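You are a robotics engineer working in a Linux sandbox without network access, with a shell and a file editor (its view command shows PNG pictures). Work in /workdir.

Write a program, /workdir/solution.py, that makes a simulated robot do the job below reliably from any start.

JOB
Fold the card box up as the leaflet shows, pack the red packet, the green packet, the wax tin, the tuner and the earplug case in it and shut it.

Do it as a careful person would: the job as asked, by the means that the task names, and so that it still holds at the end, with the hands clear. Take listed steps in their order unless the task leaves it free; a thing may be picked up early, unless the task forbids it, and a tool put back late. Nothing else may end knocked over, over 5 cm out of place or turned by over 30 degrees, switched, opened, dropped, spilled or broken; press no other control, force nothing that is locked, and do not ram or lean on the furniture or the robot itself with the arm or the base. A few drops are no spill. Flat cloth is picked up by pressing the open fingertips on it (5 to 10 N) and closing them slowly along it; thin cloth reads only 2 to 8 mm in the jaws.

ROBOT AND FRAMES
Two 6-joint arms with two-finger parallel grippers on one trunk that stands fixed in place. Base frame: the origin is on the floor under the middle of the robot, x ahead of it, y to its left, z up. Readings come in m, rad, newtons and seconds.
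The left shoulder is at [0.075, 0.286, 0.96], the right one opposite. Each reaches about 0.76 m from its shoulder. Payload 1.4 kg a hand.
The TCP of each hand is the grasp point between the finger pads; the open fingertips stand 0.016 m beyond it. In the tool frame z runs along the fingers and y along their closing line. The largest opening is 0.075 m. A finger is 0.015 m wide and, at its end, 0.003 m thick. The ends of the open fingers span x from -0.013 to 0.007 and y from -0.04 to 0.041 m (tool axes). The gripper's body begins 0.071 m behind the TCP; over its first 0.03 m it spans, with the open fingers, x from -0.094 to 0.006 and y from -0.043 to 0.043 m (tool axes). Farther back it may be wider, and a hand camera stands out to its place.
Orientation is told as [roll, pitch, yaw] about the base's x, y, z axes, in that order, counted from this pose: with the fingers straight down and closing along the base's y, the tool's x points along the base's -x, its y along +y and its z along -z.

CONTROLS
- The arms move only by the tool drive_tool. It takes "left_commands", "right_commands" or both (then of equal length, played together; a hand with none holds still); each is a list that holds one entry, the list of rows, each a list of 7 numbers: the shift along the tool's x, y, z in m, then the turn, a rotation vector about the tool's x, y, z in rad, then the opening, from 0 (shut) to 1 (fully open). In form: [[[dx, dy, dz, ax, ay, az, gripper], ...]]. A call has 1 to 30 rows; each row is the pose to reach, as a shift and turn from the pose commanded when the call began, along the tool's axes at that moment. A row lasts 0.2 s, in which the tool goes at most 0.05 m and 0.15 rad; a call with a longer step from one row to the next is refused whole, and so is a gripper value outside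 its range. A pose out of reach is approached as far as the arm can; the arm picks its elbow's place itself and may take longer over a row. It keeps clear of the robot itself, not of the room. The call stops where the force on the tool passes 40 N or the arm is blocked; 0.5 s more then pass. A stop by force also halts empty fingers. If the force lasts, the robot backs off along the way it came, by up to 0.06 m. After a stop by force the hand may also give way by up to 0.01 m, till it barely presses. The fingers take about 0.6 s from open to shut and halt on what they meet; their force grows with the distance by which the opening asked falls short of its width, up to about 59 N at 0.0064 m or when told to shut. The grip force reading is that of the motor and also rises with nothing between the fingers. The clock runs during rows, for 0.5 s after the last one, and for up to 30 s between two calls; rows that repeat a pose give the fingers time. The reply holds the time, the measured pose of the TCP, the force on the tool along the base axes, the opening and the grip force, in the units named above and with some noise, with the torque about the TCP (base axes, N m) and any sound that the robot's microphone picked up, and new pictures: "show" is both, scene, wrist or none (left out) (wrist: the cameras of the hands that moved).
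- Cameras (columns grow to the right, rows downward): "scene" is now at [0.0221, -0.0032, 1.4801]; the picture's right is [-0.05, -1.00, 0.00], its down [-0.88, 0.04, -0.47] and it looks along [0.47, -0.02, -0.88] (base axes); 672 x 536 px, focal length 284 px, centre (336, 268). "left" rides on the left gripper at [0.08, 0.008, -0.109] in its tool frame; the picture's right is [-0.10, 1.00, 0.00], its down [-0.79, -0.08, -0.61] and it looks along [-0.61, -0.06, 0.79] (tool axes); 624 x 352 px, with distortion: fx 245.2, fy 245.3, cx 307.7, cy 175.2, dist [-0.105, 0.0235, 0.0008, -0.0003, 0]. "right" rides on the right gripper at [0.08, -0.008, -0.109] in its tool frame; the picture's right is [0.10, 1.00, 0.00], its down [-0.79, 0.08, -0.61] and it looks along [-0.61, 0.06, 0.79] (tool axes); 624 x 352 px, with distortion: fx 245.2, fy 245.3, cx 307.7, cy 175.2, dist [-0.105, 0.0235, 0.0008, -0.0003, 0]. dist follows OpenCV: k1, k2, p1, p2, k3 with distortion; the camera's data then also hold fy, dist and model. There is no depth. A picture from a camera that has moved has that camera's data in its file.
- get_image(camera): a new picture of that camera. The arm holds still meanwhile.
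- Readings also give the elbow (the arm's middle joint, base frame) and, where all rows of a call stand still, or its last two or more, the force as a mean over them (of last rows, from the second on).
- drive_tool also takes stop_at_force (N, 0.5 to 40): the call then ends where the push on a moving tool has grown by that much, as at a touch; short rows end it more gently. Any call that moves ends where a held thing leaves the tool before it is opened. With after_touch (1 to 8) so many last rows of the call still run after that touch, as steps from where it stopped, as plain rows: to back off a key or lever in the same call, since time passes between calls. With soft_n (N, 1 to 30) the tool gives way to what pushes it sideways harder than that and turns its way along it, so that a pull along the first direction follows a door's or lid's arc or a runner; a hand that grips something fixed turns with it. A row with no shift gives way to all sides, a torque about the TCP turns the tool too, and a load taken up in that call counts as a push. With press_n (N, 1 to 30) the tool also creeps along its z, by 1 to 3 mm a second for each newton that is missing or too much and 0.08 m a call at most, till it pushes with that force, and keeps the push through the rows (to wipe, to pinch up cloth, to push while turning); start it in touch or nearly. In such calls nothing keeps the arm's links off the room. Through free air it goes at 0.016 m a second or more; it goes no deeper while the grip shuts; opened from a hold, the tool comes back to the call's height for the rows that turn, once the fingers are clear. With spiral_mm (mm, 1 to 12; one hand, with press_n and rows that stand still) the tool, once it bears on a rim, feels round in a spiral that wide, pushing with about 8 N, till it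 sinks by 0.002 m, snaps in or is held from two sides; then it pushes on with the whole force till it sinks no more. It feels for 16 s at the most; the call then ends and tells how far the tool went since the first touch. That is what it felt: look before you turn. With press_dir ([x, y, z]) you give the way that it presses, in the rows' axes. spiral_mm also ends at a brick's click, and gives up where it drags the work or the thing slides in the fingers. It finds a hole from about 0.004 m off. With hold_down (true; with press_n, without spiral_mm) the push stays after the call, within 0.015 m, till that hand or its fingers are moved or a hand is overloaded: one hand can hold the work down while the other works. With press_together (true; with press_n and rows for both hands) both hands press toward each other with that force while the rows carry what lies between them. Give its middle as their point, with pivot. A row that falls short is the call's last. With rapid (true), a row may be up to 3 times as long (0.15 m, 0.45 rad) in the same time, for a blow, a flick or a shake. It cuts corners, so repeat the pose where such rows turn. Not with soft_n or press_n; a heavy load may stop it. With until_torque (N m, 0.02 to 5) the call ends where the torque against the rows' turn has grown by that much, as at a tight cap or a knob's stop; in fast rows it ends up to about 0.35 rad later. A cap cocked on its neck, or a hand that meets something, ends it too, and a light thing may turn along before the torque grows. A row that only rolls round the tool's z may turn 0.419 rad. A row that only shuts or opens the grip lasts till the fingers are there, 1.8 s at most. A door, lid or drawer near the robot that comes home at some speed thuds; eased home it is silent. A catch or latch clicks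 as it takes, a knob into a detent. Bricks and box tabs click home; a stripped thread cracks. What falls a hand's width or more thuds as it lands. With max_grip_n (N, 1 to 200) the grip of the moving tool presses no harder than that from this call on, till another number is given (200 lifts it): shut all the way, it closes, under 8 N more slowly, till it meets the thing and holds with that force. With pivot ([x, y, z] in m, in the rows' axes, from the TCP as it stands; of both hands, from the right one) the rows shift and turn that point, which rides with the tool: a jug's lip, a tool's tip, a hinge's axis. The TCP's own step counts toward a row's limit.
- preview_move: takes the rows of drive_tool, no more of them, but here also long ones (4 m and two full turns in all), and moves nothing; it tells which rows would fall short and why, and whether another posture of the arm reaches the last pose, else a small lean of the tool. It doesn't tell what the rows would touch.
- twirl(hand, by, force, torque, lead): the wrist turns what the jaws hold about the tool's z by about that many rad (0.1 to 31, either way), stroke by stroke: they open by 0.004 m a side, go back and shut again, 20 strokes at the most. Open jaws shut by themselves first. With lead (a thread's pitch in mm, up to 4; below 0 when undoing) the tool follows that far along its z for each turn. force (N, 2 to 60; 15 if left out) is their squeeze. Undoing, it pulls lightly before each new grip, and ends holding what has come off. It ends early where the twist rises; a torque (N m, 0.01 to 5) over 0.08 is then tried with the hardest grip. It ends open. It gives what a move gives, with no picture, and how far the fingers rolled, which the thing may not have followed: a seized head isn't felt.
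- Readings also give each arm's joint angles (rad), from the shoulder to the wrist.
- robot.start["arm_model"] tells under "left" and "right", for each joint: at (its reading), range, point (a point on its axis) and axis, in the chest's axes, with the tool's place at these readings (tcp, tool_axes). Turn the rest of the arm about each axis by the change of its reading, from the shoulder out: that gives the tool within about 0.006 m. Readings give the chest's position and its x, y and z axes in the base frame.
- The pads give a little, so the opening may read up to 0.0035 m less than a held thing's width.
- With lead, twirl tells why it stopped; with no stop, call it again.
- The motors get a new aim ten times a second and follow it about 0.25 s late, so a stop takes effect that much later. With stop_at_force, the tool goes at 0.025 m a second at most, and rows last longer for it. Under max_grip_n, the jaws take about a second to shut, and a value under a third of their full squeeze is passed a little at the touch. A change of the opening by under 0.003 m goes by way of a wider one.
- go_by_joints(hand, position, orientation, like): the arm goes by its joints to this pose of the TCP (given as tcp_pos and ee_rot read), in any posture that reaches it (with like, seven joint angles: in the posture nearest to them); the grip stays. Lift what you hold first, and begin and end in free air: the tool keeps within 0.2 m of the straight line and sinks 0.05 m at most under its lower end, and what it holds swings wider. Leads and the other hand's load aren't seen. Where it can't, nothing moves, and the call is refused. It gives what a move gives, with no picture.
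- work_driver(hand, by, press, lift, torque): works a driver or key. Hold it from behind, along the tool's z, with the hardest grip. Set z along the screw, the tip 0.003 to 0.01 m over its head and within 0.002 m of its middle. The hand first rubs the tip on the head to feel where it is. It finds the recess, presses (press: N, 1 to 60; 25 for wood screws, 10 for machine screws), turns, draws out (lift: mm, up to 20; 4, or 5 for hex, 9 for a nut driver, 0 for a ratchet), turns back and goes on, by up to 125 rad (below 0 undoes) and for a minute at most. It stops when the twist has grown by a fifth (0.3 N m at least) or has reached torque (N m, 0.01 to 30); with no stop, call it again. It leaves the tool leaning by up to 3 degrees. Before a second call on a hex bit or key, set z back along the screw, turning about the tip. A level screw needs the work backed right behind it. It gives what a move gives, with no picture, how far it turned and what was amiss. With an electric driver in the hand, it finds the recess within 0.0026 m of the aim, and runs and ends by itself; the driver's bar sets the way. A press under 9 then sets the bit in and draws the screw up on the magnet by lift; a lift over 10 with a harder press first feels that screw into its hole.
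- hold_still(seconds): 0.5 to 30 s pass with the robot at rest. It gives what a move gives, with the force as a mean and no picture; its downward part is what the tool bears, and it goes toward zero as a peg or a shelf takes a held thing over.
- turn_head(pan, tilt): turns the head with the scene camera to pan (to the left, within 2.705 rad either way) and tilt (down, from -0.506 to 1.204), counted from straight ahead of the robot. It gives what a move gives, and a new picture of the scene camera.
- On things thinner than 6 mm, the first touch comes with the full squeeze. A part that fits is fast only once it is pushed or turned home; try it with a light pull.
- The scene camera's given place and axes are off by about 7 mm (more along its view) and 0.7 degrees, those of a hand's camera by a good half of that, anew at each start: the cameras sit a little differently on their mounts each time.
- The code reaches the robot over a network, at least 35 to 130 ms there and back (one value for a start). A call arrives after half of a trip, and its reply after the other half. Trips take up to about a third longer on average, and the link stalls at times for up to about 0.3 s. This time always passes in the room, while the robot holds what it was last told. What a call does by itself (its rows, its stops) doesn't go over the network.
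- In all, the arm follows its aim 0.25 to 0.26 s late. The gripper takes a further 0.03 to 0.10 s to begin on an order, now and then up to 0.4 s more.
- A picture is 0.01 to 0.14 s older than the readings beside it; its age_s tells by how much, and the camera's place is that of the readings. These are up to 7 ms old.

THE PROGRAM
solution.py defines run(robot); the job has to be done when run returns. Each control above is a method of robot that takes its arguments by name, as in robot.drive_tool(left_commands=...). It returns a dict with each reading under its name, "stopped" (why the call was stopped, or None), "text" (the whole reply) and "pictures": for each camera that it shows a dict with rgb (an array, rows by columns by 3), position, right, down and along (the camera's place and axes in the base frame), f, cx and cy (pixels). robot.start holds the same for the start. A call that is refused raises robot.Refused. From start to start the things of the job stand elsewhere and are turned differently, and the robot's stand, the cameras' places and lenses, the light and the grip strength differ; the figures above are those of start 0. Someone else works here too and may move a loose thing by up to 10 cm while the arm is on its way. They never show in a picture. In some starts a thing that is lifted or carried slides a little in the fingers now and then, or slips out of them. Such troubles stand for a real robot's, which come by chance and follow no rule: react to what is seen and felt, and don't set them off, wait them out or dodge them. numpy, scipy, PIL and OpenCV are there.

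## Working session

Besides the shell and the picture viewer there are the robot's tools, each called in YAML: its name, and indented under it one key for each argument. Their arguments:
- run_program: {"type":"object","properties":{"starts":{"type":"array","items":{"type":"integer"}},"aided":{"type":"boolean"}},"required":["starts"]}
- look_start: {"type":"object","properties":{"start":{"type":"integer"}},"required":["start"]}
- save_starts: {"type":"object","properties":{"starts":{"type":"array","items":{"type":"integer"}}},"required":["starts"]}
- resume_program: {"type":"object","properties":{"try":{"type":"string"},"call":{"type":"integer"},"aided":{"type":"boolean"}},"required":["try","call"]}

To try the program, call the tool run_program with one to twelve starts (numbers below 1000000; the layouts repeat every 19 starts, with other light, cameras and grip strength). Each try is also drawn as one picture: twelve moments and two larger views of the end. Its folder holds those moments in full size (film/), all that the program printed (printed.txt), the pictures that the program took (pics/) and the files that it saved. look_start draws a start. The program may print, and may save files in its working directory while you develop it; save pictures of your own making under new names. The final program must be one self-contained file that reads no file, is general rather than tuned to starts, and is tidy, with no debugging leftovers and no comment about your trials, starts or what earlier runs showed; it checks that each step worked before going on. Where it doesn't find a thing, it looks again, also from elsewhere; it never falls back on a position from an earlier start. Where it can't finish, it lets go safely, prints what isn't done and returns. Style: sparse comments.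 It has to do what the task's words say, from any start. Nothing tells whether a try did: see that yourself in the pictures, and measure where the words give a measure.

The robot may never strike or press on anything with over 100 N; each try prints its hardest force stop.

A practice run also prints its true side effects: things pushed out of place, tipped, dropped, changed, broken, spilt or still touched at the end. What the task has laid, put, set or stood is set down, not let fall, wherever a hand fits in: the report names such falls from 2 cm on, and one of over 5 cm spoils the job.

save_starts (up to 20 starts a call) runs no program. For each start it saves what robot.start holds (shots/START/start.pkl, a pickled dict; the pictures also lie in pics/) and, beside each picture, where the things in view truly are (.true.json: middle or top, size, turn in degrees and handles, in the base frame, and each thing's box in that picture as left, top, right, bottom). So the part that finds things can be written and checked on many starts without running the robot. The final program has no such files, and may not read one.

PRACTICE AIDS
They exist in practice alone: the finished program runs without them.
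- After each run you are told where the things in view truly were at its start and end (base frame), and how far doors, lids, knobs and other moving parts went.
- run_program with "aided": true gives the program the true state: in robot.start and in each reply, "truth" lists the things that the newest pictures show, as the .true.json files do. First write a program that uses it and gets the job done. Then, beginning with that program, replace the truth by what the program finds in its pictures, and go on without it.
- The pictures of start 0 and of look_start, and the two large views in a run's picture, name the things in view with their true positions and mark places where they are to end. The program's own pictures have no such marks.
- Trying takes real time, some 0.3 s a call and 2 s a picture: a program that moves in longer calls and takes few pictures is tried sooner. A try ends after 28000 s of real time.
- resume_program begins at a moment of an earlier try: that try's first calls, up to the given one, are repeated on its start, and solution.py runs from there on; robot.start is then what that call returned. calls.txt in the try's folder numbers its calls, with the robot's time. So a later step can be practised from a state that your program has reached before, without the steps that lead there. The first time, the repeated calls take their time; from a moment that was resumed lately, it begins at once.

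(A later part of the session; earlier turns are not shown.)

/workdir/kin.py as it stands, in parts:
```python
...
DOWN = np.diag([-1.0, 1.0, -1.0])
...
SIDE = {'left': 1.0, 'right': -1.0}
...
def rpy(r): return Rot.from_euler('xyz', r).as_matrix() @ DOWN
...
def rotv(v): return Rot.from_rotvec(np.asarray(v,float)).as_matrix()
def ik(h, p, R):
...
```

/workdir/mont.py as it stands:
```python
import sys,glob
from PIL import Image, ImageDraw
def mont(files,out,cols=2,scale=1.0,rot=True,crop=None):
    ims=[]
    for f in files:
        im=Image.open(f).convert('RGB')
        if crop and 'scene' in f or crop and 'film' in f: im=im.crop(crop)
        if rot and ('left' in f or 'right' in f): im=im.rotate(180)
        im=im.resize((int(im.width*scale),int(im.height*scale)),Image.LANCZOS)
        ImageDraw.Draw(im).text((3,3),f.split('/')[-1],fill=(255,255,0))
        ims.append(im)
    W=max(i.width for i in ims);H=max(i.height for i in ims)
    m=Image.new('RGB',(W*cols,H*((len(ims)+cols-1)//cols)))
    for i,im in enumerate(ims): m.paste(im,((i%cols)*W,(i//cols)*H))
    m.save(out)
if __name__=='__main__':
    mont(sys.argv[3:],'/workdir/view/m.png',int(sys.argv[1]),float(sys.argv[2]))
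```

View /workdir/view/m.png

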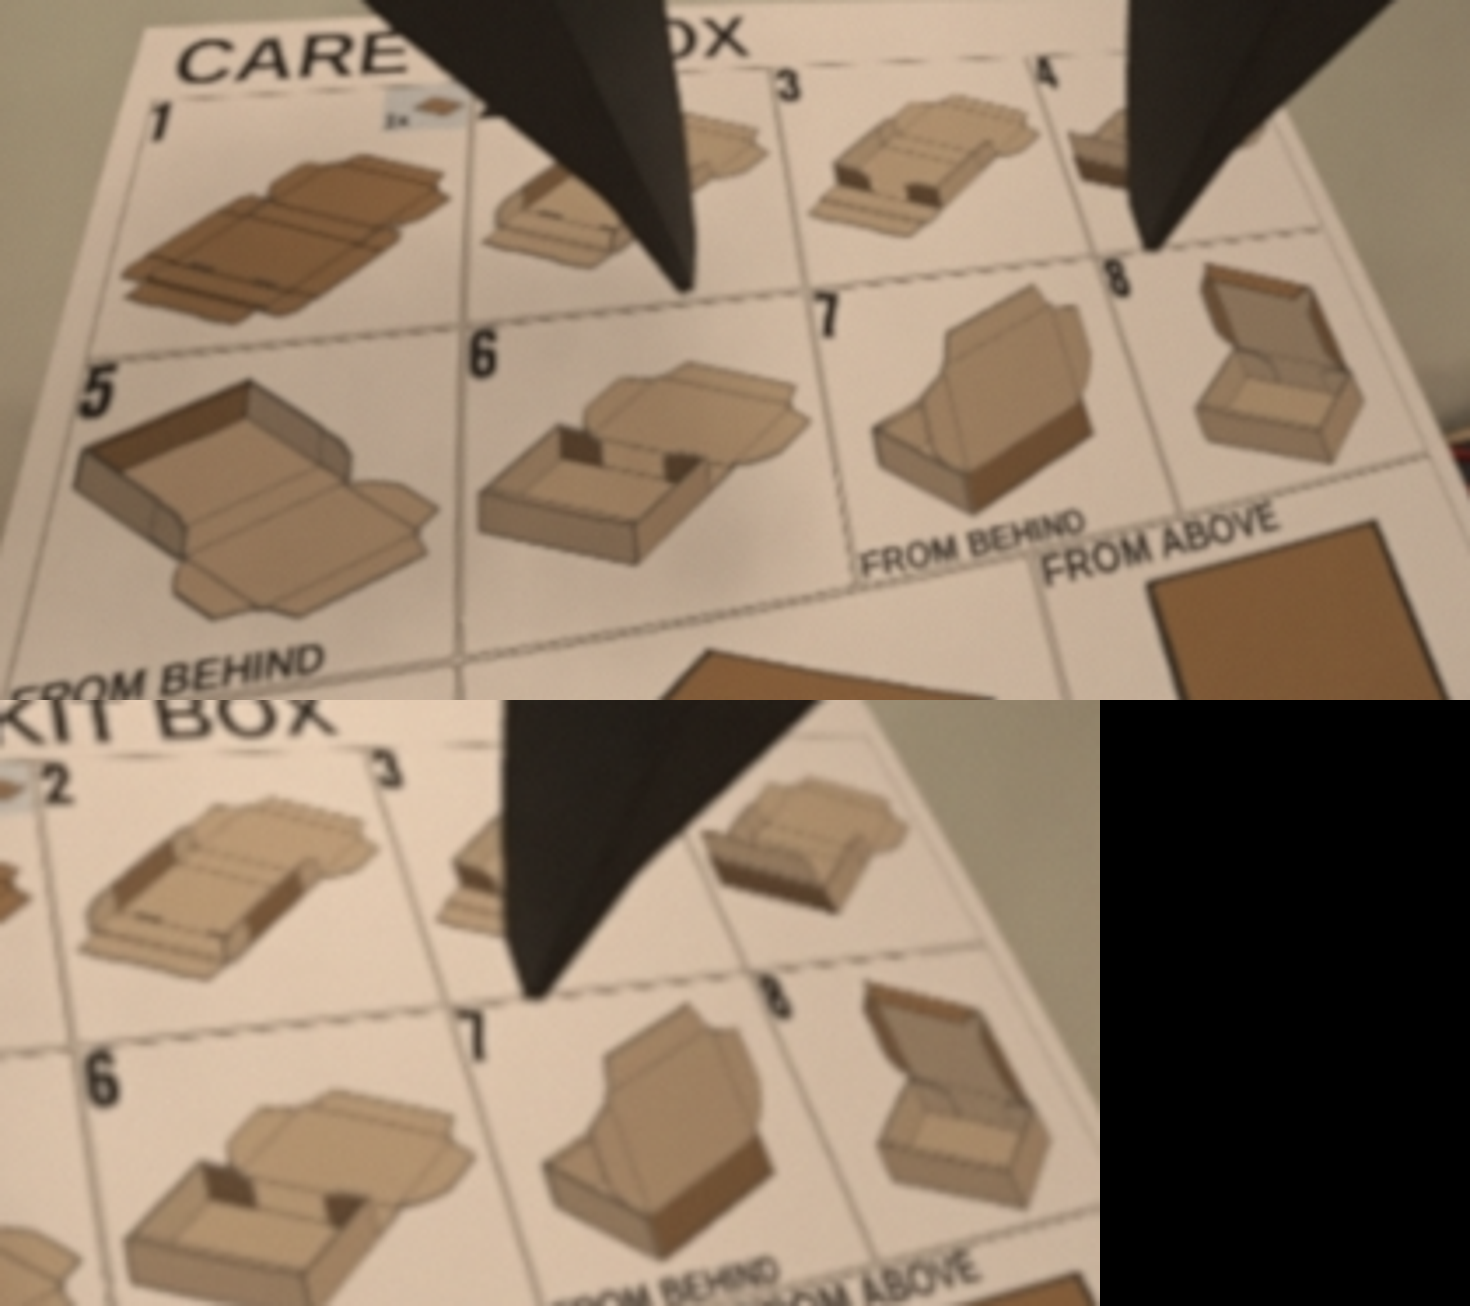

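```bash
cd /workdir && cat > vis.py <<'EOF'
import json,numpy as np,cv2
from kin import *
def load(path):
    c=json.load(open(path.replace('.png','.json')))
    c['rgb']=cv2.imread(path)[:,:,::-1].copy()
    for k in ('position','right','down','along'): c[k]=np.array(c[k],float)
    return c
def project(c,P,corr=np.zeros(6)):
    R=rotv(corr[3:])@np.c_[c['right'],c['down'],c['along']]
    Q=(np.asarray(P,float)-c['position']-corr[:3])@R
    x=Q[...,0]/Q[...,2];y=Q[...,1]/Q[...,2]
    if 'dist' in c:
        k1,k2,p1,p2,k3=c['dist'];r2=x*x+y*y;g=1+k1*r2+k2*r2*r2
        x,y=x*g+2*p1*x*y+p2*(r2+2*x*x),y*g+p1*(r2+2*y*y)+2*p2*x*y
    return np.stack([c['cx']+c['f']*x,c['cy']+c.get('fy',c['f'])*y],-1)
def rectify(c,centre,yaw,x0,x1,y0,y1,res,z=0.723,corr=np.zeros(6)):
    X,Y=np.meshgrid(np.arange(x0,x1,res),np.arange(y1,y0,-res))
    R=rotv([0,0,yaw])
    P=np.stack([X,Y,0*X],-1)@R.T+[centre[0],centre[1],z]
    uv=project(c,P,corr).astype(np.float32)
    return cv2.remap(c['rgb'],uv[...,0],uv[...,1],cv2.INTER_CUBIC)
EOF
python3 -c "
from vis import *
o=[]
for n in ('001_left','002_left','003_left','011_scene'):
    c=load(f'runs/004_start0/pics/{n}.png')
    im=rectify(c,[0.404,0.181],np.radians(-97),-0.16,0.16,-0.2,0.32,0.0007).copy()
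    for x in (-.0915,.0915):
        for y in (-.1165,-.0715,.0715,.1165,.249): cv2.circle(im,(int((x+.16)/.0007),int((.32-y)/.0007)),2,(255,0,0),-1)
    o.append(im)
cv2.imwrite('view/m.png',np.hstack(o)[:,:,::-1])
"
```

```text
(no output)
```

View /workdir/view/m.png

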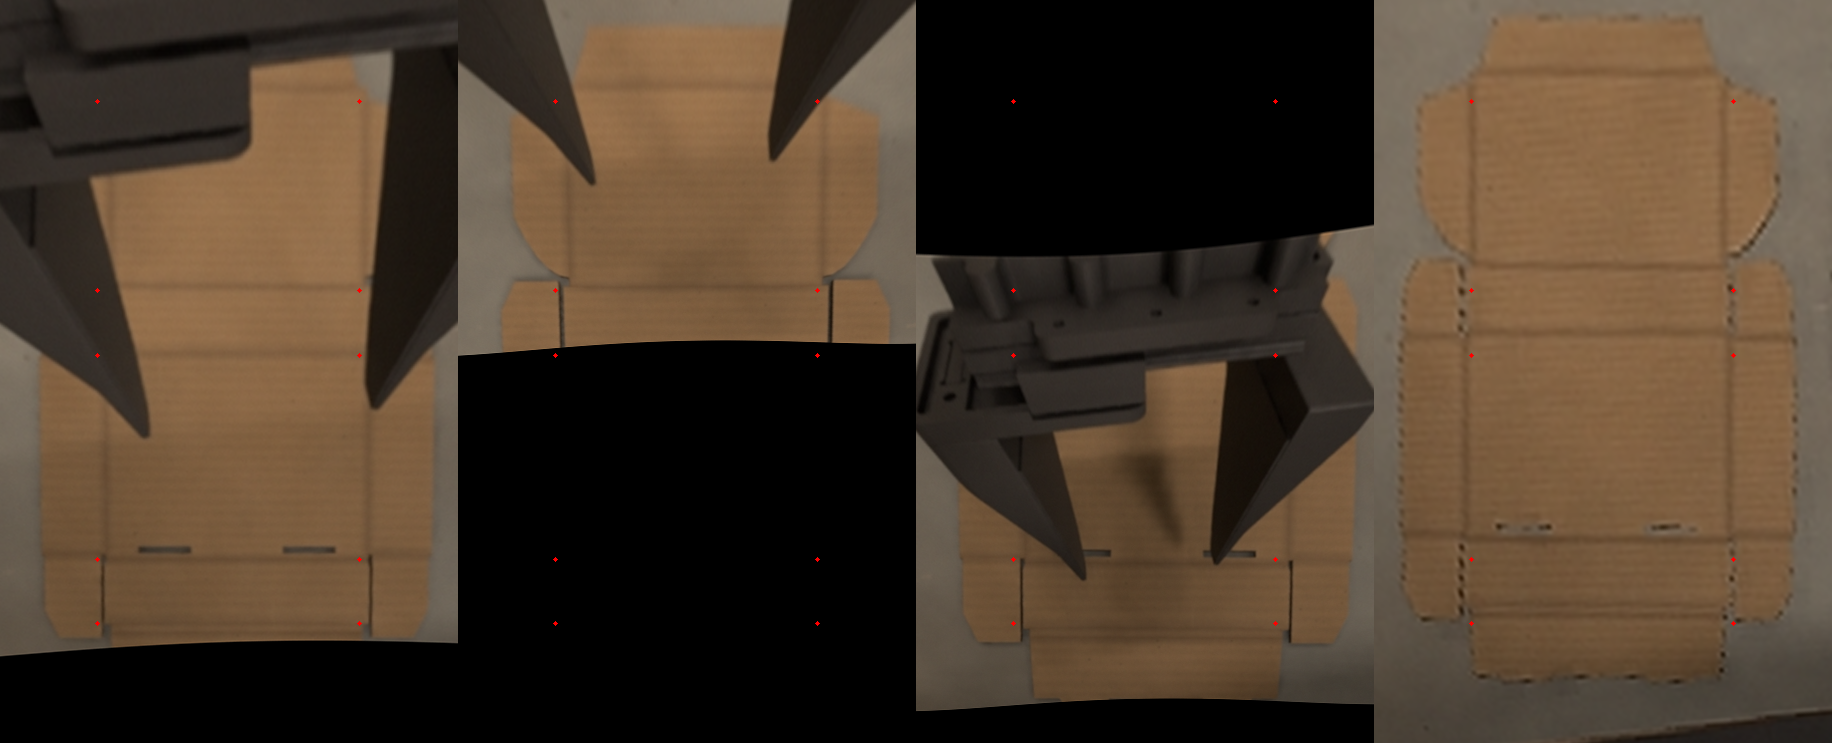

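```bash
cd /workdir
cat > lib.py <<'EOF'
import numpy as np, pickle, os
from kin import *
np.set_printoptions(suppress=True,precision=4,linewidth=200)
HANDS=('left','right')
_log=open('log.txt','w')
def log(*a): print(*a,file=_log,flush=True)
def A(*v): return np.array(v,float)
def rx(d): return rotv([np.radians(d),0,0])
def ry(d): return rotv([0,np.radians(d),0])
def rz(d): return rotv([0,0,np.radians(d)])
SHORT={'right front ear':'rfe','left front ear':'lfe','right back ear':'rbe','left back ear':'lbe','wall top':'top','inner wall':'inn','front wall':'fw','back wall':'bw','right side':'rs','left side':'ls','lid':'lid','left lid wing':'lw','right lid wing':'rw'}
def tr(r):
    o=[]
    for t in r.get('truth',[]):
        if t['name']=='card box': o.insert(0,f"box{t['centre']} y{t['yaw']} t{t['tilt']}")
        elif 'now' in t: n=t['name'][9:]; o.append(f"{SHORT.get(n,n)}={t['now']:.0f}")
    return ' '.join(o)
class Bot:
    def __init__(s,robot):
        s.robot=robot; s.r=robot.start; s.n=0; s.hist=[]
        s.cmd={h:(np.array(s.r[h+'_tcp_pos']),rpy(s.r[h+'_ee_rot']),min(1,s.r[h+'_finger_gap']/0.075)) for h in HANDS}
    def pos(s,h): return np.array(s.r[h+'_tcp_pos'])
    def rot(s,h): return rpy(s.r[h+'_ee_rot'])
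    def q(s,h): return np.delete(s.r[h+'_joint angles'],2)
    def keep(s,r):
        s.n+=1
        s.hist.append((s.n,dict(s.cmd),r))
    def save(s): pickle.dump(s.hist,open('hist.pkl','wb'))
    def move(s,left=None,right=None,v=0.2,w=0.7,hold=0,tag='',**kw):
        paths={h:p for h,p in (('left',left),('right',right)) if p is not None}
        paths={h:([p] if isinstance(p,tuple) else list(p)) for h,p in paths.items()}
        m=max(map(len,paths.values()))
        rows={h:[] for h in paths}; last={h:s.cmd[h] for h in paths}
        for i in range(m):
            seg={};n=1
            for h,p in paths.items():
                b=p[min(i,len(p)-1)]; a=last[h]
                b=(np.array(b[0],float),b[1],b[2] if len(b)>2 else a[2])
                t=Rot.from_matrix(a[1].T@b[1]).as_rotvec()
                n=max(n,int(np.ceil(max(np.linalg.norm(b[0]-a[0])/v,np.linalg.norm(t)/w)/0.2)))
                seg[h]=(a,b,t); last[h]=b
            for h,(a,b,t) in seg.items():
                rows[h]+=[(a[0]+(b[0]-a[0])*k/n,a[1]@rotv(t*k/n),a[2]+(b[2]-a[2])*k/n) for k in range(1,n+1)]
        for h in rows:
            rows[h]+=[rows[h][-1]]*hold
            for p,R,g in rows[h]:
                q,mg=ik(h,p,R)
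                if mg<-0.03: raise RuntimeError(f'unreachable {h} {tag} {p} {q} {mg}')
        N=len(rows[h]); show=kw.pop('show',None)
        for i in range(0,N,30):
            a=dict(kw)
            if show and i+30>=N: a['show']=show
            for h in rows:
                p0,R0,_=s.cmd[h]
                a[h+'_commands']=[[[*map(float,R0.T@(p-p0)),*map(float,Rot.from_matrix(R0.T@R).as_rotvec()),float(np.clip(g,0,1))] for p,R,g in rows[h][i:i+30]]]
                s.cmd[h]=rows[h][i:i+30][-1]
            s.r=r=s.robot.drive_tool(**a); s.keep(r)
            extra=[l for l in r['text'].split('\n') if not l.startswith(('left_','right_','t:','chest','head','left joints','right joints'))]
            log(s.n,tag,*[f"{h[0]} c{s.cmd[h][0]} e{np.round((s.pos(h)-s.cmd[h][0])*1e3,1)} F{r[h+'_wrist_force']} g{r[h+'_finger_gap']}" for h in rows],tr(r),r['stopped'] or '',*extra)
        return r
    def image(s,c):
        r=s.robot.get_image(camera=c); s.keep(r); return r
def truebox(r):
    t=[t for t in r['truth'] if t['name']=='card box'][0]
    return A(t['centre'][0],t['centre'][1],0.72),t['yaw']
EOF
cat > solution.py <<'EOF'
import sys
sys.path.insert(0,'/workdir')
import lib, exp
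def run(robot):
    b=lib.Bot(robot)
    try: exp.main(b)
    finally: b.save()
EOF
cat > exp.py <<'EOF'
from lib import *
def main(b):
    c,yaw=truebox(b.r)
    rng=np.random.default_rng(1)
    park={h:(A(0.25,0.5*SIDE[h],0.93),rz(0)@DOWN,1) for h in HANDS}
    b.move(**park,show='both')
    for h in HANDS:
        k=0
        while k<22:
            az=np.degrees(np.arctan2(c[1]-0.3*SIDE[h],c[0]-0.06))
            R=rz(az)@ry(rng.uniform(-35,25))@rx(rng.uniform(-30,30))@rz(rng.uniform(-100,100))@DOWN
            look=R@[-0.61,0,0.79]; cam=R@[0.08,0,-0.109]
            if look[2]>-0.55: continue
            z=rng.uniform(0.74,0.88)
            tgt=c+A(*rng.uniform(-0.04,0.04,2),0)
            p=tgt-look*((z+cam[2]-0.72)/-look[2])-cam
            if ik(h,p,R)[1]<0.12: continue
            try: b.move(**{h:(p,R,1)},hold=1,show='wrist')
            except RuntimeError: continue
            k+=1
        b.move(**{h:[(b.cmd[h][0]*[1,1,0]+[0,0,0.85],b.cmd[h][1]),park[h]]})
    b.move(left=(A(0.36,0.05,0.80),DOWN,1),right=(A(0.39,-0.07,0.87),rz(90)@ry(-40)@DOWN,1),show='wrist')
    b.move(left=(A(0.36,0.05,0.80),rz(-90)@DOWN,0),right=(A(0.36,-0.09,0.87),rz(90)@ry(-40)@DOWN,1),show='wrist')
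EOF
```

```text
(no output)
```

run_program:
  starts: [1]
  aided: true

```text
start 1: the program ran to its end; ended at 142 s after 49 calls; force stops 0; side effects: none; picture: runs/005_start1/film.png
truly, at the start (base frame, m): card box middle [0.341, 0.06, 0.721], turned -71.0 degrees; red packet middle [0.331, -0.21, 0.734], turned 15.0 degrees; card box inside top [0.343, 0.061, 0.723], turned -71.0 degrees; green packet middle [0.417, -0.188, 0.734], turned 15.0 degrees; wax tin middle [0.347, -0.278, 0.734], turned 15.0 degrees; tuner middle [0.434, -0.256, 0.734], turned 15.0 degrees; earplug case middle [0.407, -0.333, 0.734], turned 15.0 degrees; card box front wall middle [0.252, 0.03, 0.721], turned to -0.0 degrees (shut 90.0, open 0.0); card box wall top middle [0.228, 0.021, 0.721], turned to -0.0 degrees (shut 90.0, open 0.0); card box inner wall middle [0.204, 0.013, 0.721], turned to 0.0 degrees (shut 90.0, open 0.0); card box right front ear middle [0.287, -0.079, 0.721], turned to -0.0 degrees (shut 90.0, open 0.0); card box right side middle [0.378, -0.048, 0.721], turned to 0.0 degrees (shut 90.0, open 0.0); card box left front ear middle [0.213, 0.137, 0.721], turned to -0.0 degrees (shut 90.0, open 0.0); card box left side middle [0.305, 0.168, 0.721], turned to 0.0 degrees (shut 90.0, open 0.0); goods tray middle [0.39, -0.267, 0.726], turned 15.0 degrees; card box back wall middle [0.431, 0.091, 0.721], turned to -0.0 degrees (shut 90.0, open 0.0)
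truly, at the end (base frame, m): card box middle [0.35, 0.08, 0.722], turned -75.0 degrees; red packet middle [0.331, -0.21, 0.734], turned 15.0 degrees; card box inside top [0.351, 0.081, 0.723], turned -75.0 degrees; green packet middle [0.417, -0.188, 0.734], turned 15.0 degrees; wax tin middle [0.347, -0.278, 0.734], turned 15.0 degrees; tuner middle [0.434, -0.256, 0.734], turned 15.0 degrees; earplug case middle [0.407, -0.333, 0.734], turned 15.0 degrees; card box right side middle [0.38, -0.03, 0.722], turned to 0.0 degrees (shut 90.0, open 0.0); card box back wall middle [0.441, 0.105, 0.722], turned to -0.0 degrees (shut 90.0, open 0.0); card box front wall middle [0.259, 0.055, 0.722], turned to 0.0 degrees (shut 90.0, open 0.0); card box right back ear middle [0.47, -0.005, 0.722], turned to 0.0 degrees (shut 90.0, open 0.0); card box right front ear middle [0.286, -0.055, 0.722], turned to 0.0 degrees (shut 90.0, open 0.0); card box wall top middle [0.234, 0.049, 0.722], turned to -0.0 degrees (shut 90.0, open 0.0); card box inner wall middle [0.209, 0.042, 0.722], turned to -0.0 degrees (shut 90.0, open 0.0); card box left side middle [0.32, 0.19, 0.722], turned to 0.0 degrees (shut 90.0, open 0.0); card box left back ear middle [0.41, 0.215, 0.722], turned to 0.0 degrees (shut 90.0, open 0.0)
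truly, parts that move: card box front wall turns from 90 (shut) to 0 (open) degrees: -0 at the start, -0 to -0 on the way, 0 at the end; card box wall top turns from 90 (shut) to 0 (open) degrees: -0 at the start, -0 to -0 on the way, -0 at the end; card box inner wall turns from 90 (shut) to 0 (open) degrees: 0 at the start, 0 to 0 on the way, -0 at the end; card box right front ear turns from 90 (shut) to 0 (open) degrees: -0 at the start, -0 to -0 on the way, 0 at the end; card box right side turns from 90 (shut) to 0 (open) degrees: 0 at the start, 0 to 0 on the way, 0 at the end; card box left front ear turns from 90 (shut) to 0 (open) degrees: -0 at the start, -0 to -0 on the way, 0 at the end; card box left side turns from 90 (shut) to 0 (open) degrees: 0 at the start, 0 to 0 on the way, 0 at the end; card box back wall turns from 90 (shut) to 0 (open) degrees: -0 at the start, -0 to -0 on the way, -0 at the end
```

```bash
cd /workdir; cut -c1-125 runs/005_start1/log.txt | sed -n '2,48p' | awk 'NR%3==0'; python3 mont.py 2 1.4 $(ls runs/005_start1/pics/*right.png | tail -n 2) $(ls runs/005_start1/pics/*left.png | tail -n 2)
```

```text
4  l c[0.2603 0.1201 0.8035] e[ 0.1  1.6 -2.1] F[1.4, -1.8, -1.0] g0.0747 box[0.341, 0.06, 0.721] y-71.0 t0 lfe=-0 ls=0 fw=-0
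7  l c[0.2781 0.1687 0.8487] e[ 0.7  0.3 -0. ] F[-1.5, 0.1, -0.1] g0.0747 box[0.341, 0.06, 0.721] y-71.0 t0 ls=0 lfe=-0 lbe=0
10  l c[0.2708 0.0776 0.7784] e[-0.7  1.5 -1. ] F[1.6, -0.6, -0.5] g0.0747 box[0.341, 0.06, 0.721] y-71.0 t0 fw=-0 top=-0 lfe
13  l c[0.3238 0.039  0.763 ] e[ 0.5 -0.   0.3] F[0.9, -0.3, -0.8] g0.0747 box[0.341, 0.06, 0.721] y-71.0 t0 fw=-0 top=-0 rs=
16  l c[0.3095 0.2007 0.8795] e[-1.  -0.  -0.1] F[1.9, -0.6, 0.6] g0.0748 box[0.343, 0.061, 0.721] y-71.0 t0 ls=0 lbe=0 lfe=0
19  l c[0.2965 0.0867 0.7554] e[ 24.8 -20.7  24. ] F[-1.8, 2.0, 1.1] g0.0748 box[0.343, 0.061, 0.721] y-71.0 t0 fw=0 top=-0 l
22  l c[0.4212 0.1707 0.8108] e[ 38.9 -83.1  50.5] F[-2.4, 2.5, -0.3] g0.0748 box[0.343, 0.061, 0.721] y-71.0 t0 bw=0 lid=0 r
25  r c[0.3979 0.047  0.7682] e[ 0.3 -0.3  3.4] F[-1.4, -2.5, 0.2] g0.0749 box[0.343, 0.061, 0.721] y-71.0 t0 bw=0 rs=0 rbe=0
28  r c[ 0.3682 -0.0586  0.7908] e[-2.3 -0.3  0.2] F[1.4, -0.5, 0.2] g0.0749 box[0.343, 0.061, 0.721] y-71.0 t0 rs=0 rfe=-0 r
31  r c[0.3502 0.047  0.7505] e[ 0.8 -1.7  5.4] F[-1.8, -2.8, 1.7] g0.0749 box[0.343, 0.063, 0.721] y-72.0 t0 rs=0 bw=-0 fw=0
34  r c[0.4491 0.0022 0.8736] e[-1.4 -0.3 -4.2] F[-0.6, -0.8, -1.5] g0.075 box[0.35, 0.08, 0.722] y-75.0 t0 rbe=0 rs=0 bw=-0 
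37  r c[0.2148 0.0316 0.8284] e[ 0.9 -0.4 -0.9] F[1.8, 1.6, 1.3] g0.075 box[0.35, 0.08, 0.722] y-75.0 t0 inn=-0 top=-0 fw=0 r
40  r c[0.2121 0.0271 0.8726] e[1.4 0.5 0.1] F[1.9, 2.6, -0.3] g0.075 box[0.35, 0.08, 0.722] y-75.0 t0 inn=-0 top=-0 fw=0 rfe
43  r c[0.3381 0.0014 0.7698] e[-0.3  1.   1.3] F[0.0, 2.3, -0.9] g0.075 box[0.35, 0.08, 0.722] y-75.0 t0 rs=0 rfe=0 fw=0 top
46  r c[0.386  0.0154 0.8368] e[-0.3  0.9 -2.3] F[1.0, 3.1, -0.7] g0.075 box[0.35, 0.08, 0.722] y-75.0 t0 rs=0 rbe=0 bw=-0 rf
```

View /workdir/view/m.png

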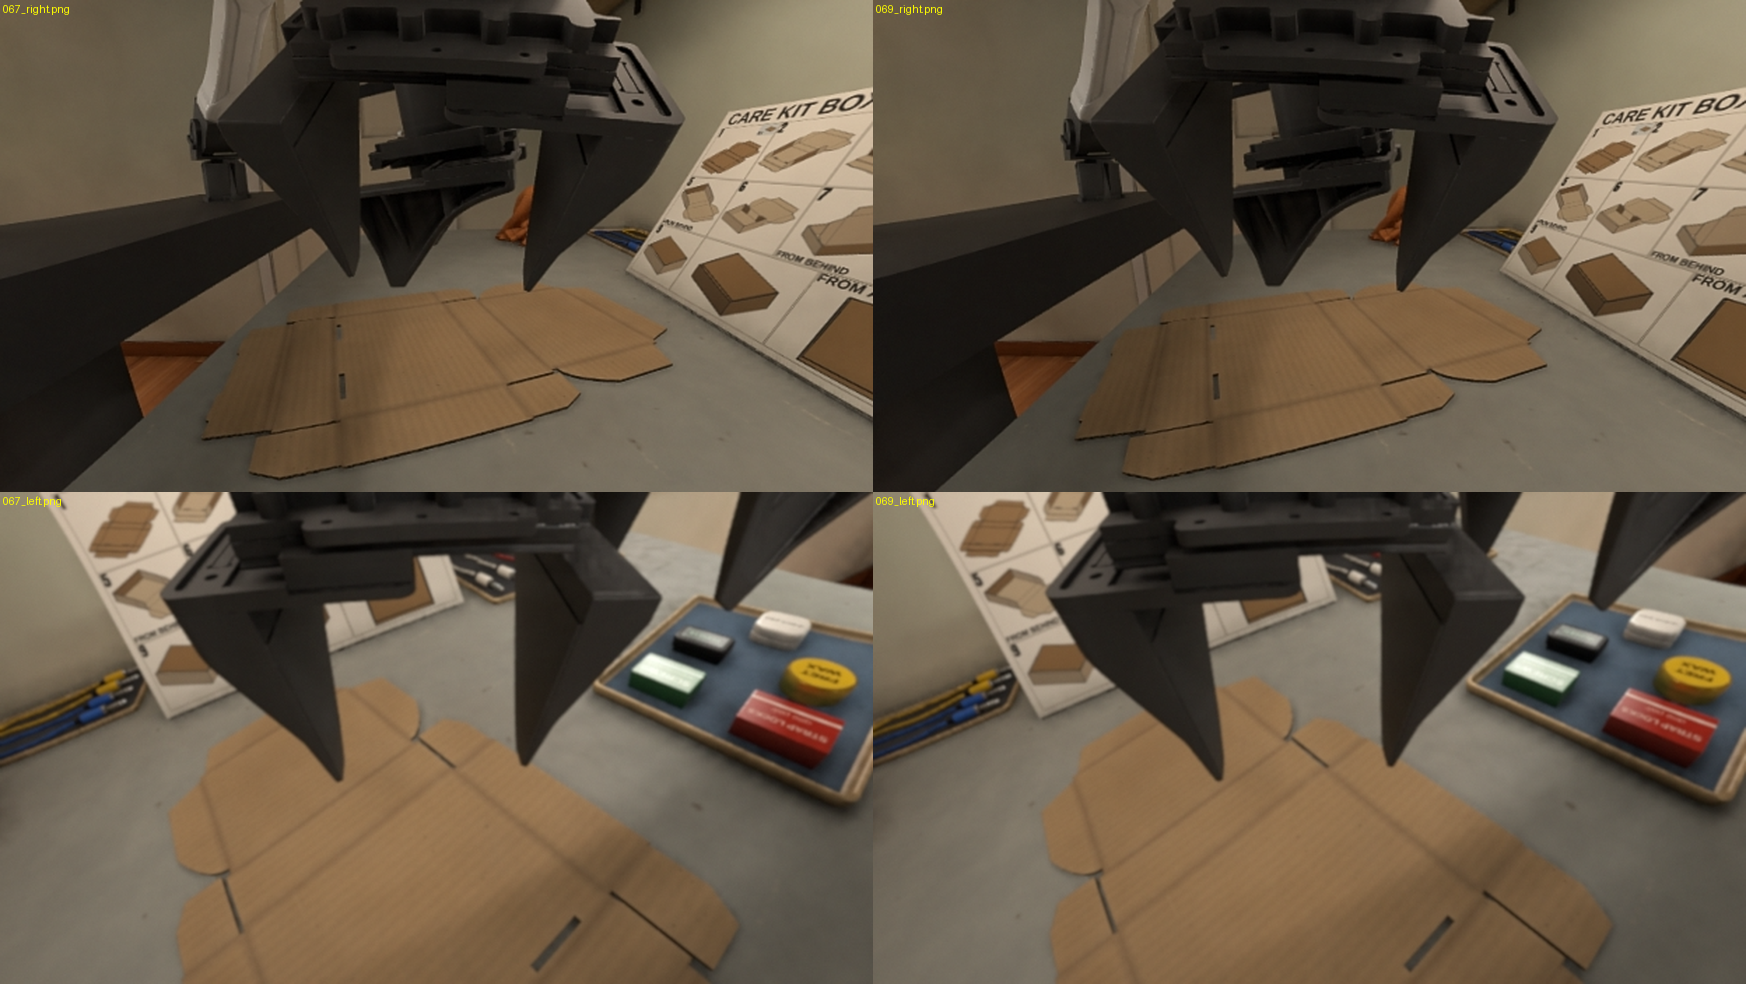

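```bash
cd /workdir && python3 - <<'EOF'
import pickle,numpy as np
np.set_printoptions(suppress=True,precision=3,linewidth=200)
H=pickle.load(open('runs/005_start1/hist.pkl','rb'))
for n,cmd,r in H:
    extra=[l for l in r['text'].split('\n') if not l.startswith(('left_','right_','t:','chest','head','left joints','right joints'))]
    b=[t for t in r['truth'] if t['name']=='card box'][0]
    h='left' if n<25 else 'right'
    if extra or r['stopped'] or cmd[h][0][2]<0.755: print(n,cmd[h][0],r[h+'_tcp_pos'],r[h+'_joint angles'],b['centre'],r['stopped'],extra)
EOF
```

```text
3 [0.35  0.071 0.744] [0.351, 0.0713, 0.7451] [0.625, 1.079, 0.0, 1.227, 1.1, 1.503, 0.086] [0.341, 0.06, 0.721] None []
14 [0.318 0.076 0.741] [0.3044, 0.0805, 0.7526] [0.614, 0.845, 0.0, 1.648, 0.853, 1.227, -0.435] [0.342, 0.061, 0.721] None []
17 [0.15  0.11  0.838] [0.1835, 0.13, 0.8457] [0.641, -0.333, 0.0, 2.723, 0.339, 1.299, 0.424] [0.343, 0.061, 0.721] None ["left hand out of reach, approached as far as the arm can: row 13 (row 13: the arm would meet the robot's body; short by 0.015 m and 0.157 rad)"]
31 [0.35  0.047 0.751] [0.351, 0.0453, 0.7559] [0.686, 0.88, 0.0, 1.569, 0.456, 1.213, 0.644] [0.343, 0.063, 0.721] None []
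33 [0.284 0.053 0.746] [0.2767, 0.0442, 0.7536] [0.997, 0.995, 0.0, 1.278, 1.079, 1.792, 1.347] [0.349, 0.08, 0.722] None []
48 [ 0.39 -0.07  0.87] [0.3842, -0.0963, 0.8716] [0.398, 0.311, 0.0, 1.958, 0.548, 0.983, -0.97] [0.35, 0.08, 0.722] None ['left hand out of reach, approached as far as the arm can: row 13 (row 13: the arm would meet the other arm; short by 0.036 m and 0.0 rad)', 'right hand out of reach, approached as far as the arm can: row 13 (row 13: the arm would meet the other arm; short by 0.023 m and 0.087 rad)']
49 [ 0.36 -0.09  0.87] [0.3838, -0.0958, 0.8717] [0.4, 0.311, 0.0, 1.958, 0.548, 0.983, -0.97] [0.35, 0.08, 0.722] None ['left hand out of reach, approached as far as the arm can: row 1 (row 1: the arm would meet the other arm; short by 0.001 m and 0.14 rad)']
```

```bash
cd /workdir && cat > fit.py <<'EOF'
from vis import *
from scipy.optimize import least_squares
from scipy.ndimage import gaussian_filter1d
HALF=[(0,-.1665),(.088,-.1665),(.088,-.1235),None,(.0945,-.125),(.124,-.125),(.133,-.108),(.135,-.0685),None,(.137,-.0685),(.137,.0685),None,(.135,.0685),(.133,.103),(.124,.119),(.0945,.119),None,(.095,.124),(.112,.14),(.124,.168),(.124,.232),(.0865,.246),None,(.083,.249),(.072,.286),(0,.286)]
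def samples(step=0.004):
    P=[];N=[];K=[]
    def add(a,b,k):
        a=np.array(a);b=np.array(b);L=np.linalg.norm(b-a);t=(b-a)/L
        for s in np.arange(0.003,L-0.002,step):
            for m in (1,-1):
                P.append([*((a+t*s)*[m,1]),0.003]);N.append([t[1]*m,-t[0],0]);K.append(k)
    for a,b in zip(HALF,HALF[1:]):
        if a and b: add(a,b,0)
    for y in (-.0715,.0715,.1165): add((0,y),(.085,y),1)
    add((.0915,-.065),(.0915,.065),1); add((.0865,.125),(.0865,.24),1)
    add((.096,.0685),(.134,.0685),1);add((.096,-.0685),(.134,-.0685),1)
    return np.array(P),np.array(N),np.array(K)
P0,N0,K0=samples()
def fitcam(c,centre,yaw,wout=1.0):
    R=rotv([0,0,yaw]);P=P0@R.T+centre;N=N0@R.T
    im=cv2.GaussianBlur(c['rgb'].astype(np.float32),(0,0),0.8)
    lum=im.sum(2); card=(im[...,0]-im[...,2])/(lum+30)
    ref=np.median(lum[card>0.15]); dark=cv2.dilate((lum<0.55*ref).astype(np.uint8),np.ones((7,7))).astype(np.float32)
    corr=np.zeros(6)
    for rng in (24,16,10,6,4,4):
        uv=project(c,P,corr);t=project(c,P+1e-3*np.cross(UP,N),corr)-uv;n=np.c_[t[:,1],-t[:,0]];n/=np.linalg.norm(n,axis=1)[:,None]
        n*=np.sign(((project(c,P+1e-3*N,corr)-uv)*n).sum(1))[:,None]
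        s=np.arange(-rng-2,rng+2.1,0.25)
        G=(uv[:,None]+n[:,None]*s[None,:,None]).astype(np.float32)
        g=lambda a: cv2.remap(a,G[...,0],G[...,1],cv2.INTER_LINEAR,borderMode=cv2.BORDER_REPLICATE)
        e=-gaussian_filter1d(g(card),4,order=1,mode='nearest')*4
        d=gaussian_filter1d(np.log(g(lum)+1),8,order=2,mode='nearest',truncate=8)*16
        sc=np.where(K0[:,None]==0,e/0.015,d/0.004)[:,8:-8]
        j=sc.argmax(1);i=np.arange(len(j));pt=G[i,j+8]
        ok=(sc[i,j]>1)&(j>0)&(j<sc.shape[1]-1)&(g(dark)[i,j+8]<0.01)&(pt>4).all(1)&(pt<[620,348]).all(1)&((P-c['position'])@c['along']>0.5*np.linalg.norm(P-c['position'],axis=1))
        if rng>10: ok&=K0==0
        w=np.where(K0==0,wout if rng<10 else 1,1)[ok]
        f=lambda x: np.r_[w*((project(c,P[ok],x)-pt[ok])*n[ok]).sum(1),x[:3]/0.02,x[3:]/0.1]
        r=least_squares(f,corr,loss='cauchy',f_scale=rng/6,x_scale=[.01]*3+[.05]*3);corr=r.x
    return corr,ok.sum(),np.median(np.abs(r.fun)),(P0[ok],pt[ok],n[ok],K0[ok])
EOF
cat > t1.py <<'EOF'
from fit import *
import pickle
np.set_printoptions(suppress=True,precision=1,linewidth=200)
H=pickle.load(open('runs/005_start1/hist.pkl','rb'))
st=[]
for n,cmd,r in H[1:]:
    for h,c in r['pictures'].items():
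        b=[t for t in r['truth'] if t['name']=='card box'][0]
        cen=np.array([*b['centre'][:2],0.72]);yaw=np.radians(b['yaw'])
        corr,k,e,_=fitcam(c,cen,yaw,0.3)
        if n%3==0: print(n,h,corr[:3]*1e3,np.degrees(corr[3:]),k,round(e,2))
        if h=='right' and e<0.4:
            im=rectify(c,cen,yaw,-0.15,0.15,-0.18,0.3,0.0005,corr=corr).astype(np.float16)
            im[im.sum(2)<190]=np.nan
            st.append(im)
m=np.nan_to_num(np.nanmedian(np.array(st,np.float32),0)).astype(np.uint8)
cv2.imwrite('view/blank.png',m[:,:,::-1])
m=cv2.resize(m[:,280:],None,fx=2,fy=2,interpolation=cv2.INTER_CUBIC)
o=m.copy()
for x in range(0,150,10): cv2.line(o,(int((x+10)*4+.5),0),(int((x+10)*4+.5),2000),(0,0,255),1)
for y in range(-180,300,10): cv2.line(o,(0,(300-y)*4),(700,(300-y)*4),(0,0,255),1); cv2.putText(m,str(y),(0,(300-y)*4),0,0.4,(255,255,255))
m=cv2.addWeighted(m,1.1,o,0.2,0)
cv2.imwrite('view/m.png',np.hstack([m[:960],m[960:]])[:,:,::-1])
EOF
python3 t1.py 2>&1 | tail -20
```

```text
/workdir/t1.py:16: RuntimeWarning: All-NaN slice encountered
  m=np.nan_to_num(np.nanmedian(np.array(st,np.float32),0)).astype(np.uint8)
3 left [-7.9 -7.1 -4.5] [ 0.7 -1.3  1.5] 277 0.25
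6 left [-8.1 -4.2 -8. ] [-0.  -2.2  1.6] 285 0.21
9 left [ -2.1 -10.9  -6.2] [ 1.5 -1.3  1.7] 244 0.25
12 left [ -3.   -6.4 -10.2] [-0.1 -1.9  1.6] 343 0.22
15 left [-8.  -3.4 -6.4] [-0.3 -1.6  2.1] 419 0.16
18 left [-8.5  0.7 -7.8] [-1.1 -0.6  2. ] 458 0.23
21 left [ 3.3 -9.5 -9.7] [-0.  -1.7  2.1] 398 0.08
27 right [ 4.9 -7.6  4.3] [-0.1  2.  -1.2] 273 0.24
30 right [ 0.  -7.5 -0.6] [ 0.3  1.6 -1.5] 406 0.16
33 right [ 3.  -1.1  1.1] [-1.1  1.4 -2.8] 341 0.23
36 right [ 6.3 -0.5  2.2] [-0.9  1.7 -2.4] 384 0.23
39 right [-2.5 -9.2  1.2] [-0.6  1.7 -1.7] 355 0.08
42 right [  3.5 -14.6  -3. ] [-0.5  2.1 -1.9] 367 0.23
45 right [  2.6 -10.1  -0.2] [-0.8  1.3 -2.2] 287 0.25
48 right [ -1.8 -11.4  -1.3] [ 0.4  2.5 -1.6] 500 0.08
48 left [-4.2 -5.7 -6.4] [-0.1 -0.9  1.5] 394 0.23
```

View /workdir/view/m.png

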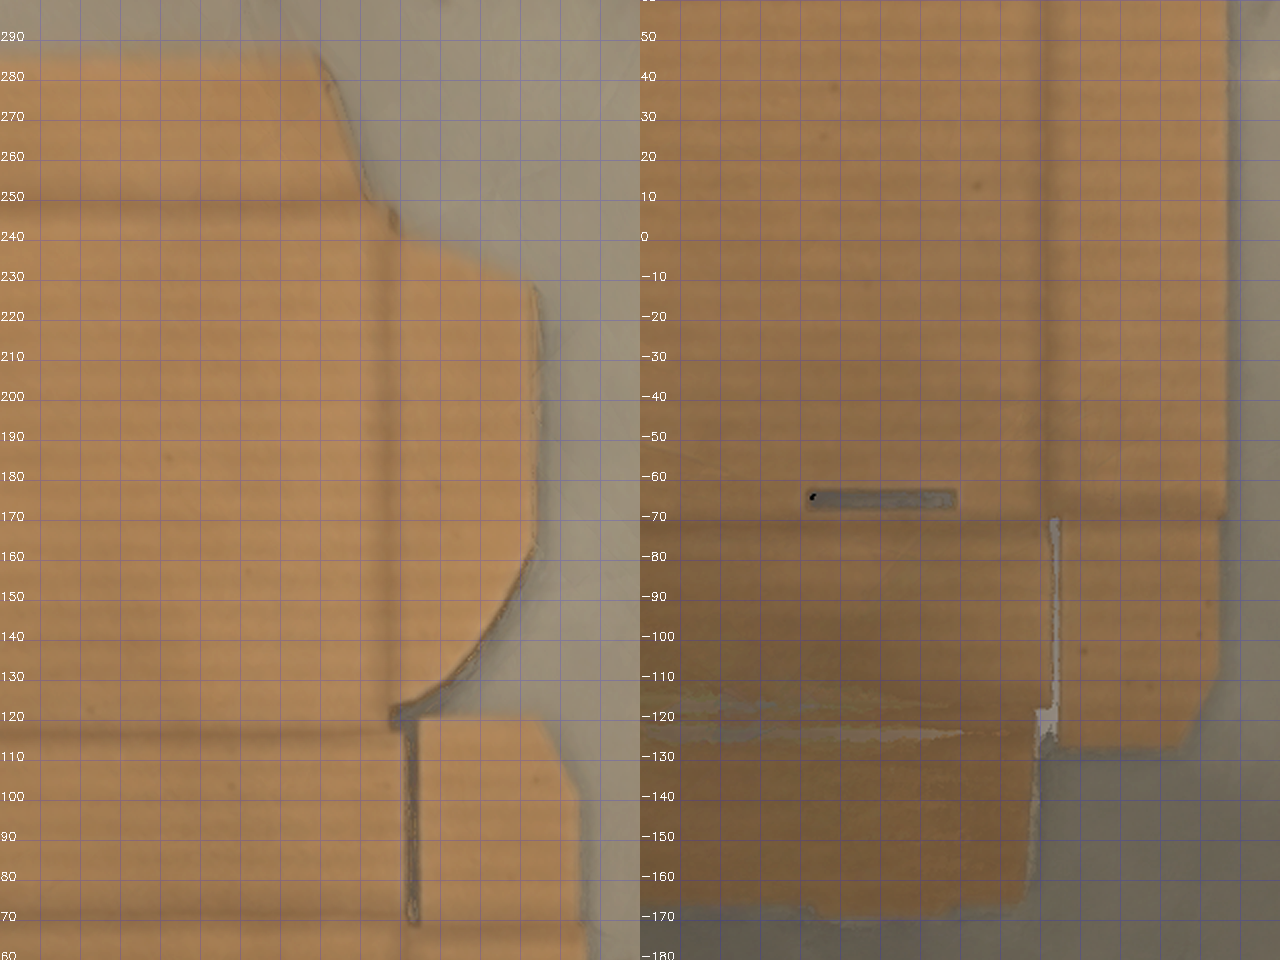

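```bash
cd /workdir && python3 - <<'EOF'
s=open('fit.py').read()
a=s.index('HALF=');b=s.index('\n',a)
s=s[:a]+"HALF=[(0,-.166),(.033,-.166),None,(.036,-.169),(.065,-.169),None,(.068,-.166),(.0865,-.166),(.089,-.1235),None,(.0945,-.1265),(.1255,-.1265),(.135,-.107),(.135,-.0685),None,(.1365,-.0685),(.1365,.0685),None,(.135,.0685),(.135,.101),(.1235,.1207),(.0945,.1207),None,(.1,.129),(.11,.14),(.118,.152),(.1245,.167),(.1245,.229),(.0885,.242),None,(.083,.2495),(.069,.287),(0,.287)]"+s[b:]
open('fit.py','w').write(s)
EOF
cat > t2.py <<'EOF'
from fit import *
import pickle,sys
np.set_printoptions(suppress=True,precision=2,linewidth=200)
H=pickle.load(open(sys.argv[1]+'/hist.pkl','rb'))
D={'left':[],'right':[]};segs=[]
for n,cmd,r in H[1:]:
    for h,c in r['pictures'].items():
        if h=='scene': continue
        b=[t for t in r['truth'] if t['name']=='card box'][0]
        key=(*b['centre'][:2],b['yaw'])
        cen=np.array([*b['centre'][:2],0.72]);yaw=np.radians(b['yaw'])
        corr,k,e,_=fitcam(c,cen,yaw,0.5)
        if e>0.35 or k<200: continue
        if key not in segs: segs.append(key)
        q=np.delete(r[h+'_joint angles'],2)
        p=np.array(r[h+'_tcp_pos']);R=rpy(r[h+'_ee_rot']);q=ik(h,p,R)[0]
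        C=np.c_[c['right'],c['down'],c['along']]
        D[h].append((n,q,R.T@(c['position']-p),R.T@C,c['position']+corr[:3],rotv(corr[3:])@C,segs.index(key),ik(h,*cmd[h][:2])[0]-q))
pickle.dump((D,segs),open('cal.pkl','wb'))
EOF
cat > t3.py <<'EOF'
from fit import *
import pickle
np.set_printoptions(suppress=True,precision=2,linewidth=200)
D,segs=pickle.load(open('cal.pkl','rb'))
def grav(h,q):
    def U(q):
        p,R,(S,E,P,W)=fk(h,q)
        return 9.81*(1.47*(S+E)[2]/2+0.98*(E+P)[2]/2+0.47*(0.3*P+0.7*W)[2]+0.4*(W+R[:,2]*0.03)[2]+0.55*(W+R[:,2]*0.08)[2]+0.08*(p+R@[.07,0,-.11])[2])
    return np.array([(U(q+d)-U(q-d))/2e-4 for d in np.eye(6)*1e-4])
for h in D:
  G=[grav(h,d[1]) for d in D[h]]
  for mode in ('off','flex','flex+lash','flex+lash+base'):
    def f(x):
        o=[]
        for (n,q,cp,cR,tp,tR,s,dq),g in zip(D[h],G):
            qq=q+x[:6]
            if 'flex' in mode: qq=qq-x[12:18]*g/[1,5,5,1,1,.3]
            if 'lash' in mode: qq=qq-x[18:24]*np.tanh(g/0.03)
            p,R,_=fk(h,qq)
            P=p+R@(cp+x[6:9]);C=R@rotv(x[9:12])@cR
            if 'base' in mode: P=P+x[24:27]
            b=x[27+3*s:30+3*s];cen=np.array([*segs[s][:2],0.72]);B=rotv([0,0,b[2]])
            T=B@(tp-cen)+cen+[b[0],b[1],0];TR=B@tR
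            l=-cR.T@cp
            o+=[(P+C@l-T-TR@l)/1e-3,Rot.from_matrix(C@TR.T).as_rotvec()/0.004]
        return np.r_[np.concatenate(o),x[:6]/.03,x[6:9]/.004,x[9:12]/.01,x[12:24]/.02,x[24:27]/.005,x[27:]/np.tile([3e-4,3e-4,.005],len(segs))]
    r=least_squares(f,np.zeros(27+3*len(segs)),x_scale=0.01,loss='soft_l1')
    e=r.fun[:6*len(D[h])].reshape(-1,6)
    print(h,mode,len(e),'rms',np.sqrt((e**2).mean(0)),'med',np.median(abs(e),0),'\n  off',np.degrees(r.x[:6]),'cam',r.x[6:9]*1e3,np.degrees(r.x[9:12]),'\n  flex',np.degrees(r.x[12:18]),'lash',np.degrees(r.x[18:24]),r.x[24:27]*1e3)
EOF
python3 t2.py runs/005_start1; python3 t3.py
```

```text
left off 24 rms [0.7  0.81 0.53 0.88 0.88 0.76] med [0.44 0.63 0.38 0.59 0.66 0.51] 
  off [ 0.1   0.03  0.57 -0.91  0.59  1.99] cam [ 1.77 -4.55  2.38] [-0.08 -0.43 -0.01] 
  flex [ 0. -0. -0.  0. -0.  0.] lash [-0.  0. -0. -0. -0.  0.] [ 0.  0. -0.]
left flex 24 rms [0.62 0.77 0.4  0.62 0.62 0.61] med [0.4  0.47 0.33 0.56 0.39 0.46] 
  off [ 0.11 -0.71  0.48 -0.4   0.54  2.  ] cam [ 1.74 -4.5   4.28] [-0.16 -0.33 -0.  ] 
  flex [ 0.    0.27 -0.11  0.75  0.73  0.71] lash [-0.  0.  0. -0. -0.  0.] [ 0.  0. -0.]
left flex+lash 24 rms [0.62 0.79 0.4  0.58 0.62 0.59] med [0.39 0.52 0.32 0.52 0.32 0.49] 
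  off [ 0.1  -0.5   0.33 -0.38  0.55  1.98] cam [ 1.71 -4.52  4.34] [-0.16 -0.34 -0.  ] 
  flex [ 0.    0.27 -0.11  0.7   0.32  0.12] lash [ 0.   -0.22  0.15  0.03  0.08  0.11] [-0. -0.  0.]
left flex+lash+base 24 rms [0.63 0.79 0.39 0.57 0.63 0.59] med [0.36 0.49 0.33 0.5  0.32 0.48] 
  off [-0.03 -0.5   0.28 -0.27  0.55  1.94] cam [ 1.74 -4.47  4.23] [-0.16 -0.34 -0.  ] 
  flex [-0.    0.27 -0.15  0.69  0.28  0.12] lash [-0.   -0.22  0.13  0.03  0.08  0.11] [-0.75 -0.58 -0.52]
right off 23 rms [0.91 1.33 1.26 0.77 0.88 0.94] med [0.37 0.76 0.82 0.51 0.55 0.54] 
  off [-1.31  0.59  0.03  0.97 -0.99  1.07] cam [ 2.63 -0.65 -3.78] [0.28 0.   0.12] 
  flex [ 0. -0. -0.  0.  0.  0.] lash [-0.  0. -0. -0. -0. -0.] [ 0.  0. -0.]
right flex 23 rms [0.95 1.3  1.18 0.63 0.78 0.94] med [0.5  0.5  0.92 0.46 0.45 0.49] 
  off [-1.32  0.11  0.21  1.02 -0.99  1.04] cam [ 2.72 -0.64 -3.35] [ 0.3  -0.    0.12] 
  flex [-0.    0.22 -0.26  0.39 -0.31  0.57] lash [-0. -0.  0. -0.  0. -0.] [ 0. -0. -0.]
right flex+lash 23 rms [0.91 1.33 1.2  0.58 0.7  0.93] med [0.49 0.61 0.93 0.48 0.43 0.49] 
  off [-1.32  0.11  0.15  1.08 -0.98  1.03] cam [ 2.71 -0.7  -3.27] [ 0.3  -0.02  0.12] 
  flex [-0.    0.2  -0.31  0.06 -0.55 -0.23] lash [-0.    0.05  0.07  0.13  0.05  0.17] [ 0.  0. -0.]
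right flex+lash+base 23 rms [0.86 1.29 1.19 0.55 0.7  0.93] med [0.47 0.58 0.83 0.34 0.49 0.44] 
  off [-0.82 -0.29  0.32  1.33 -0.97  1.17] cam [ 2.84 -0.6  -3.68] [ 0.29 -0.01  0.13] 
  flex [ 0.    0.34 -0.53  0.13 -0.52 -0.29] lash [ 0.   -0.13  0.14  0.12  0.05  0.18] [ 3.6  -2.09 -2.33]
```

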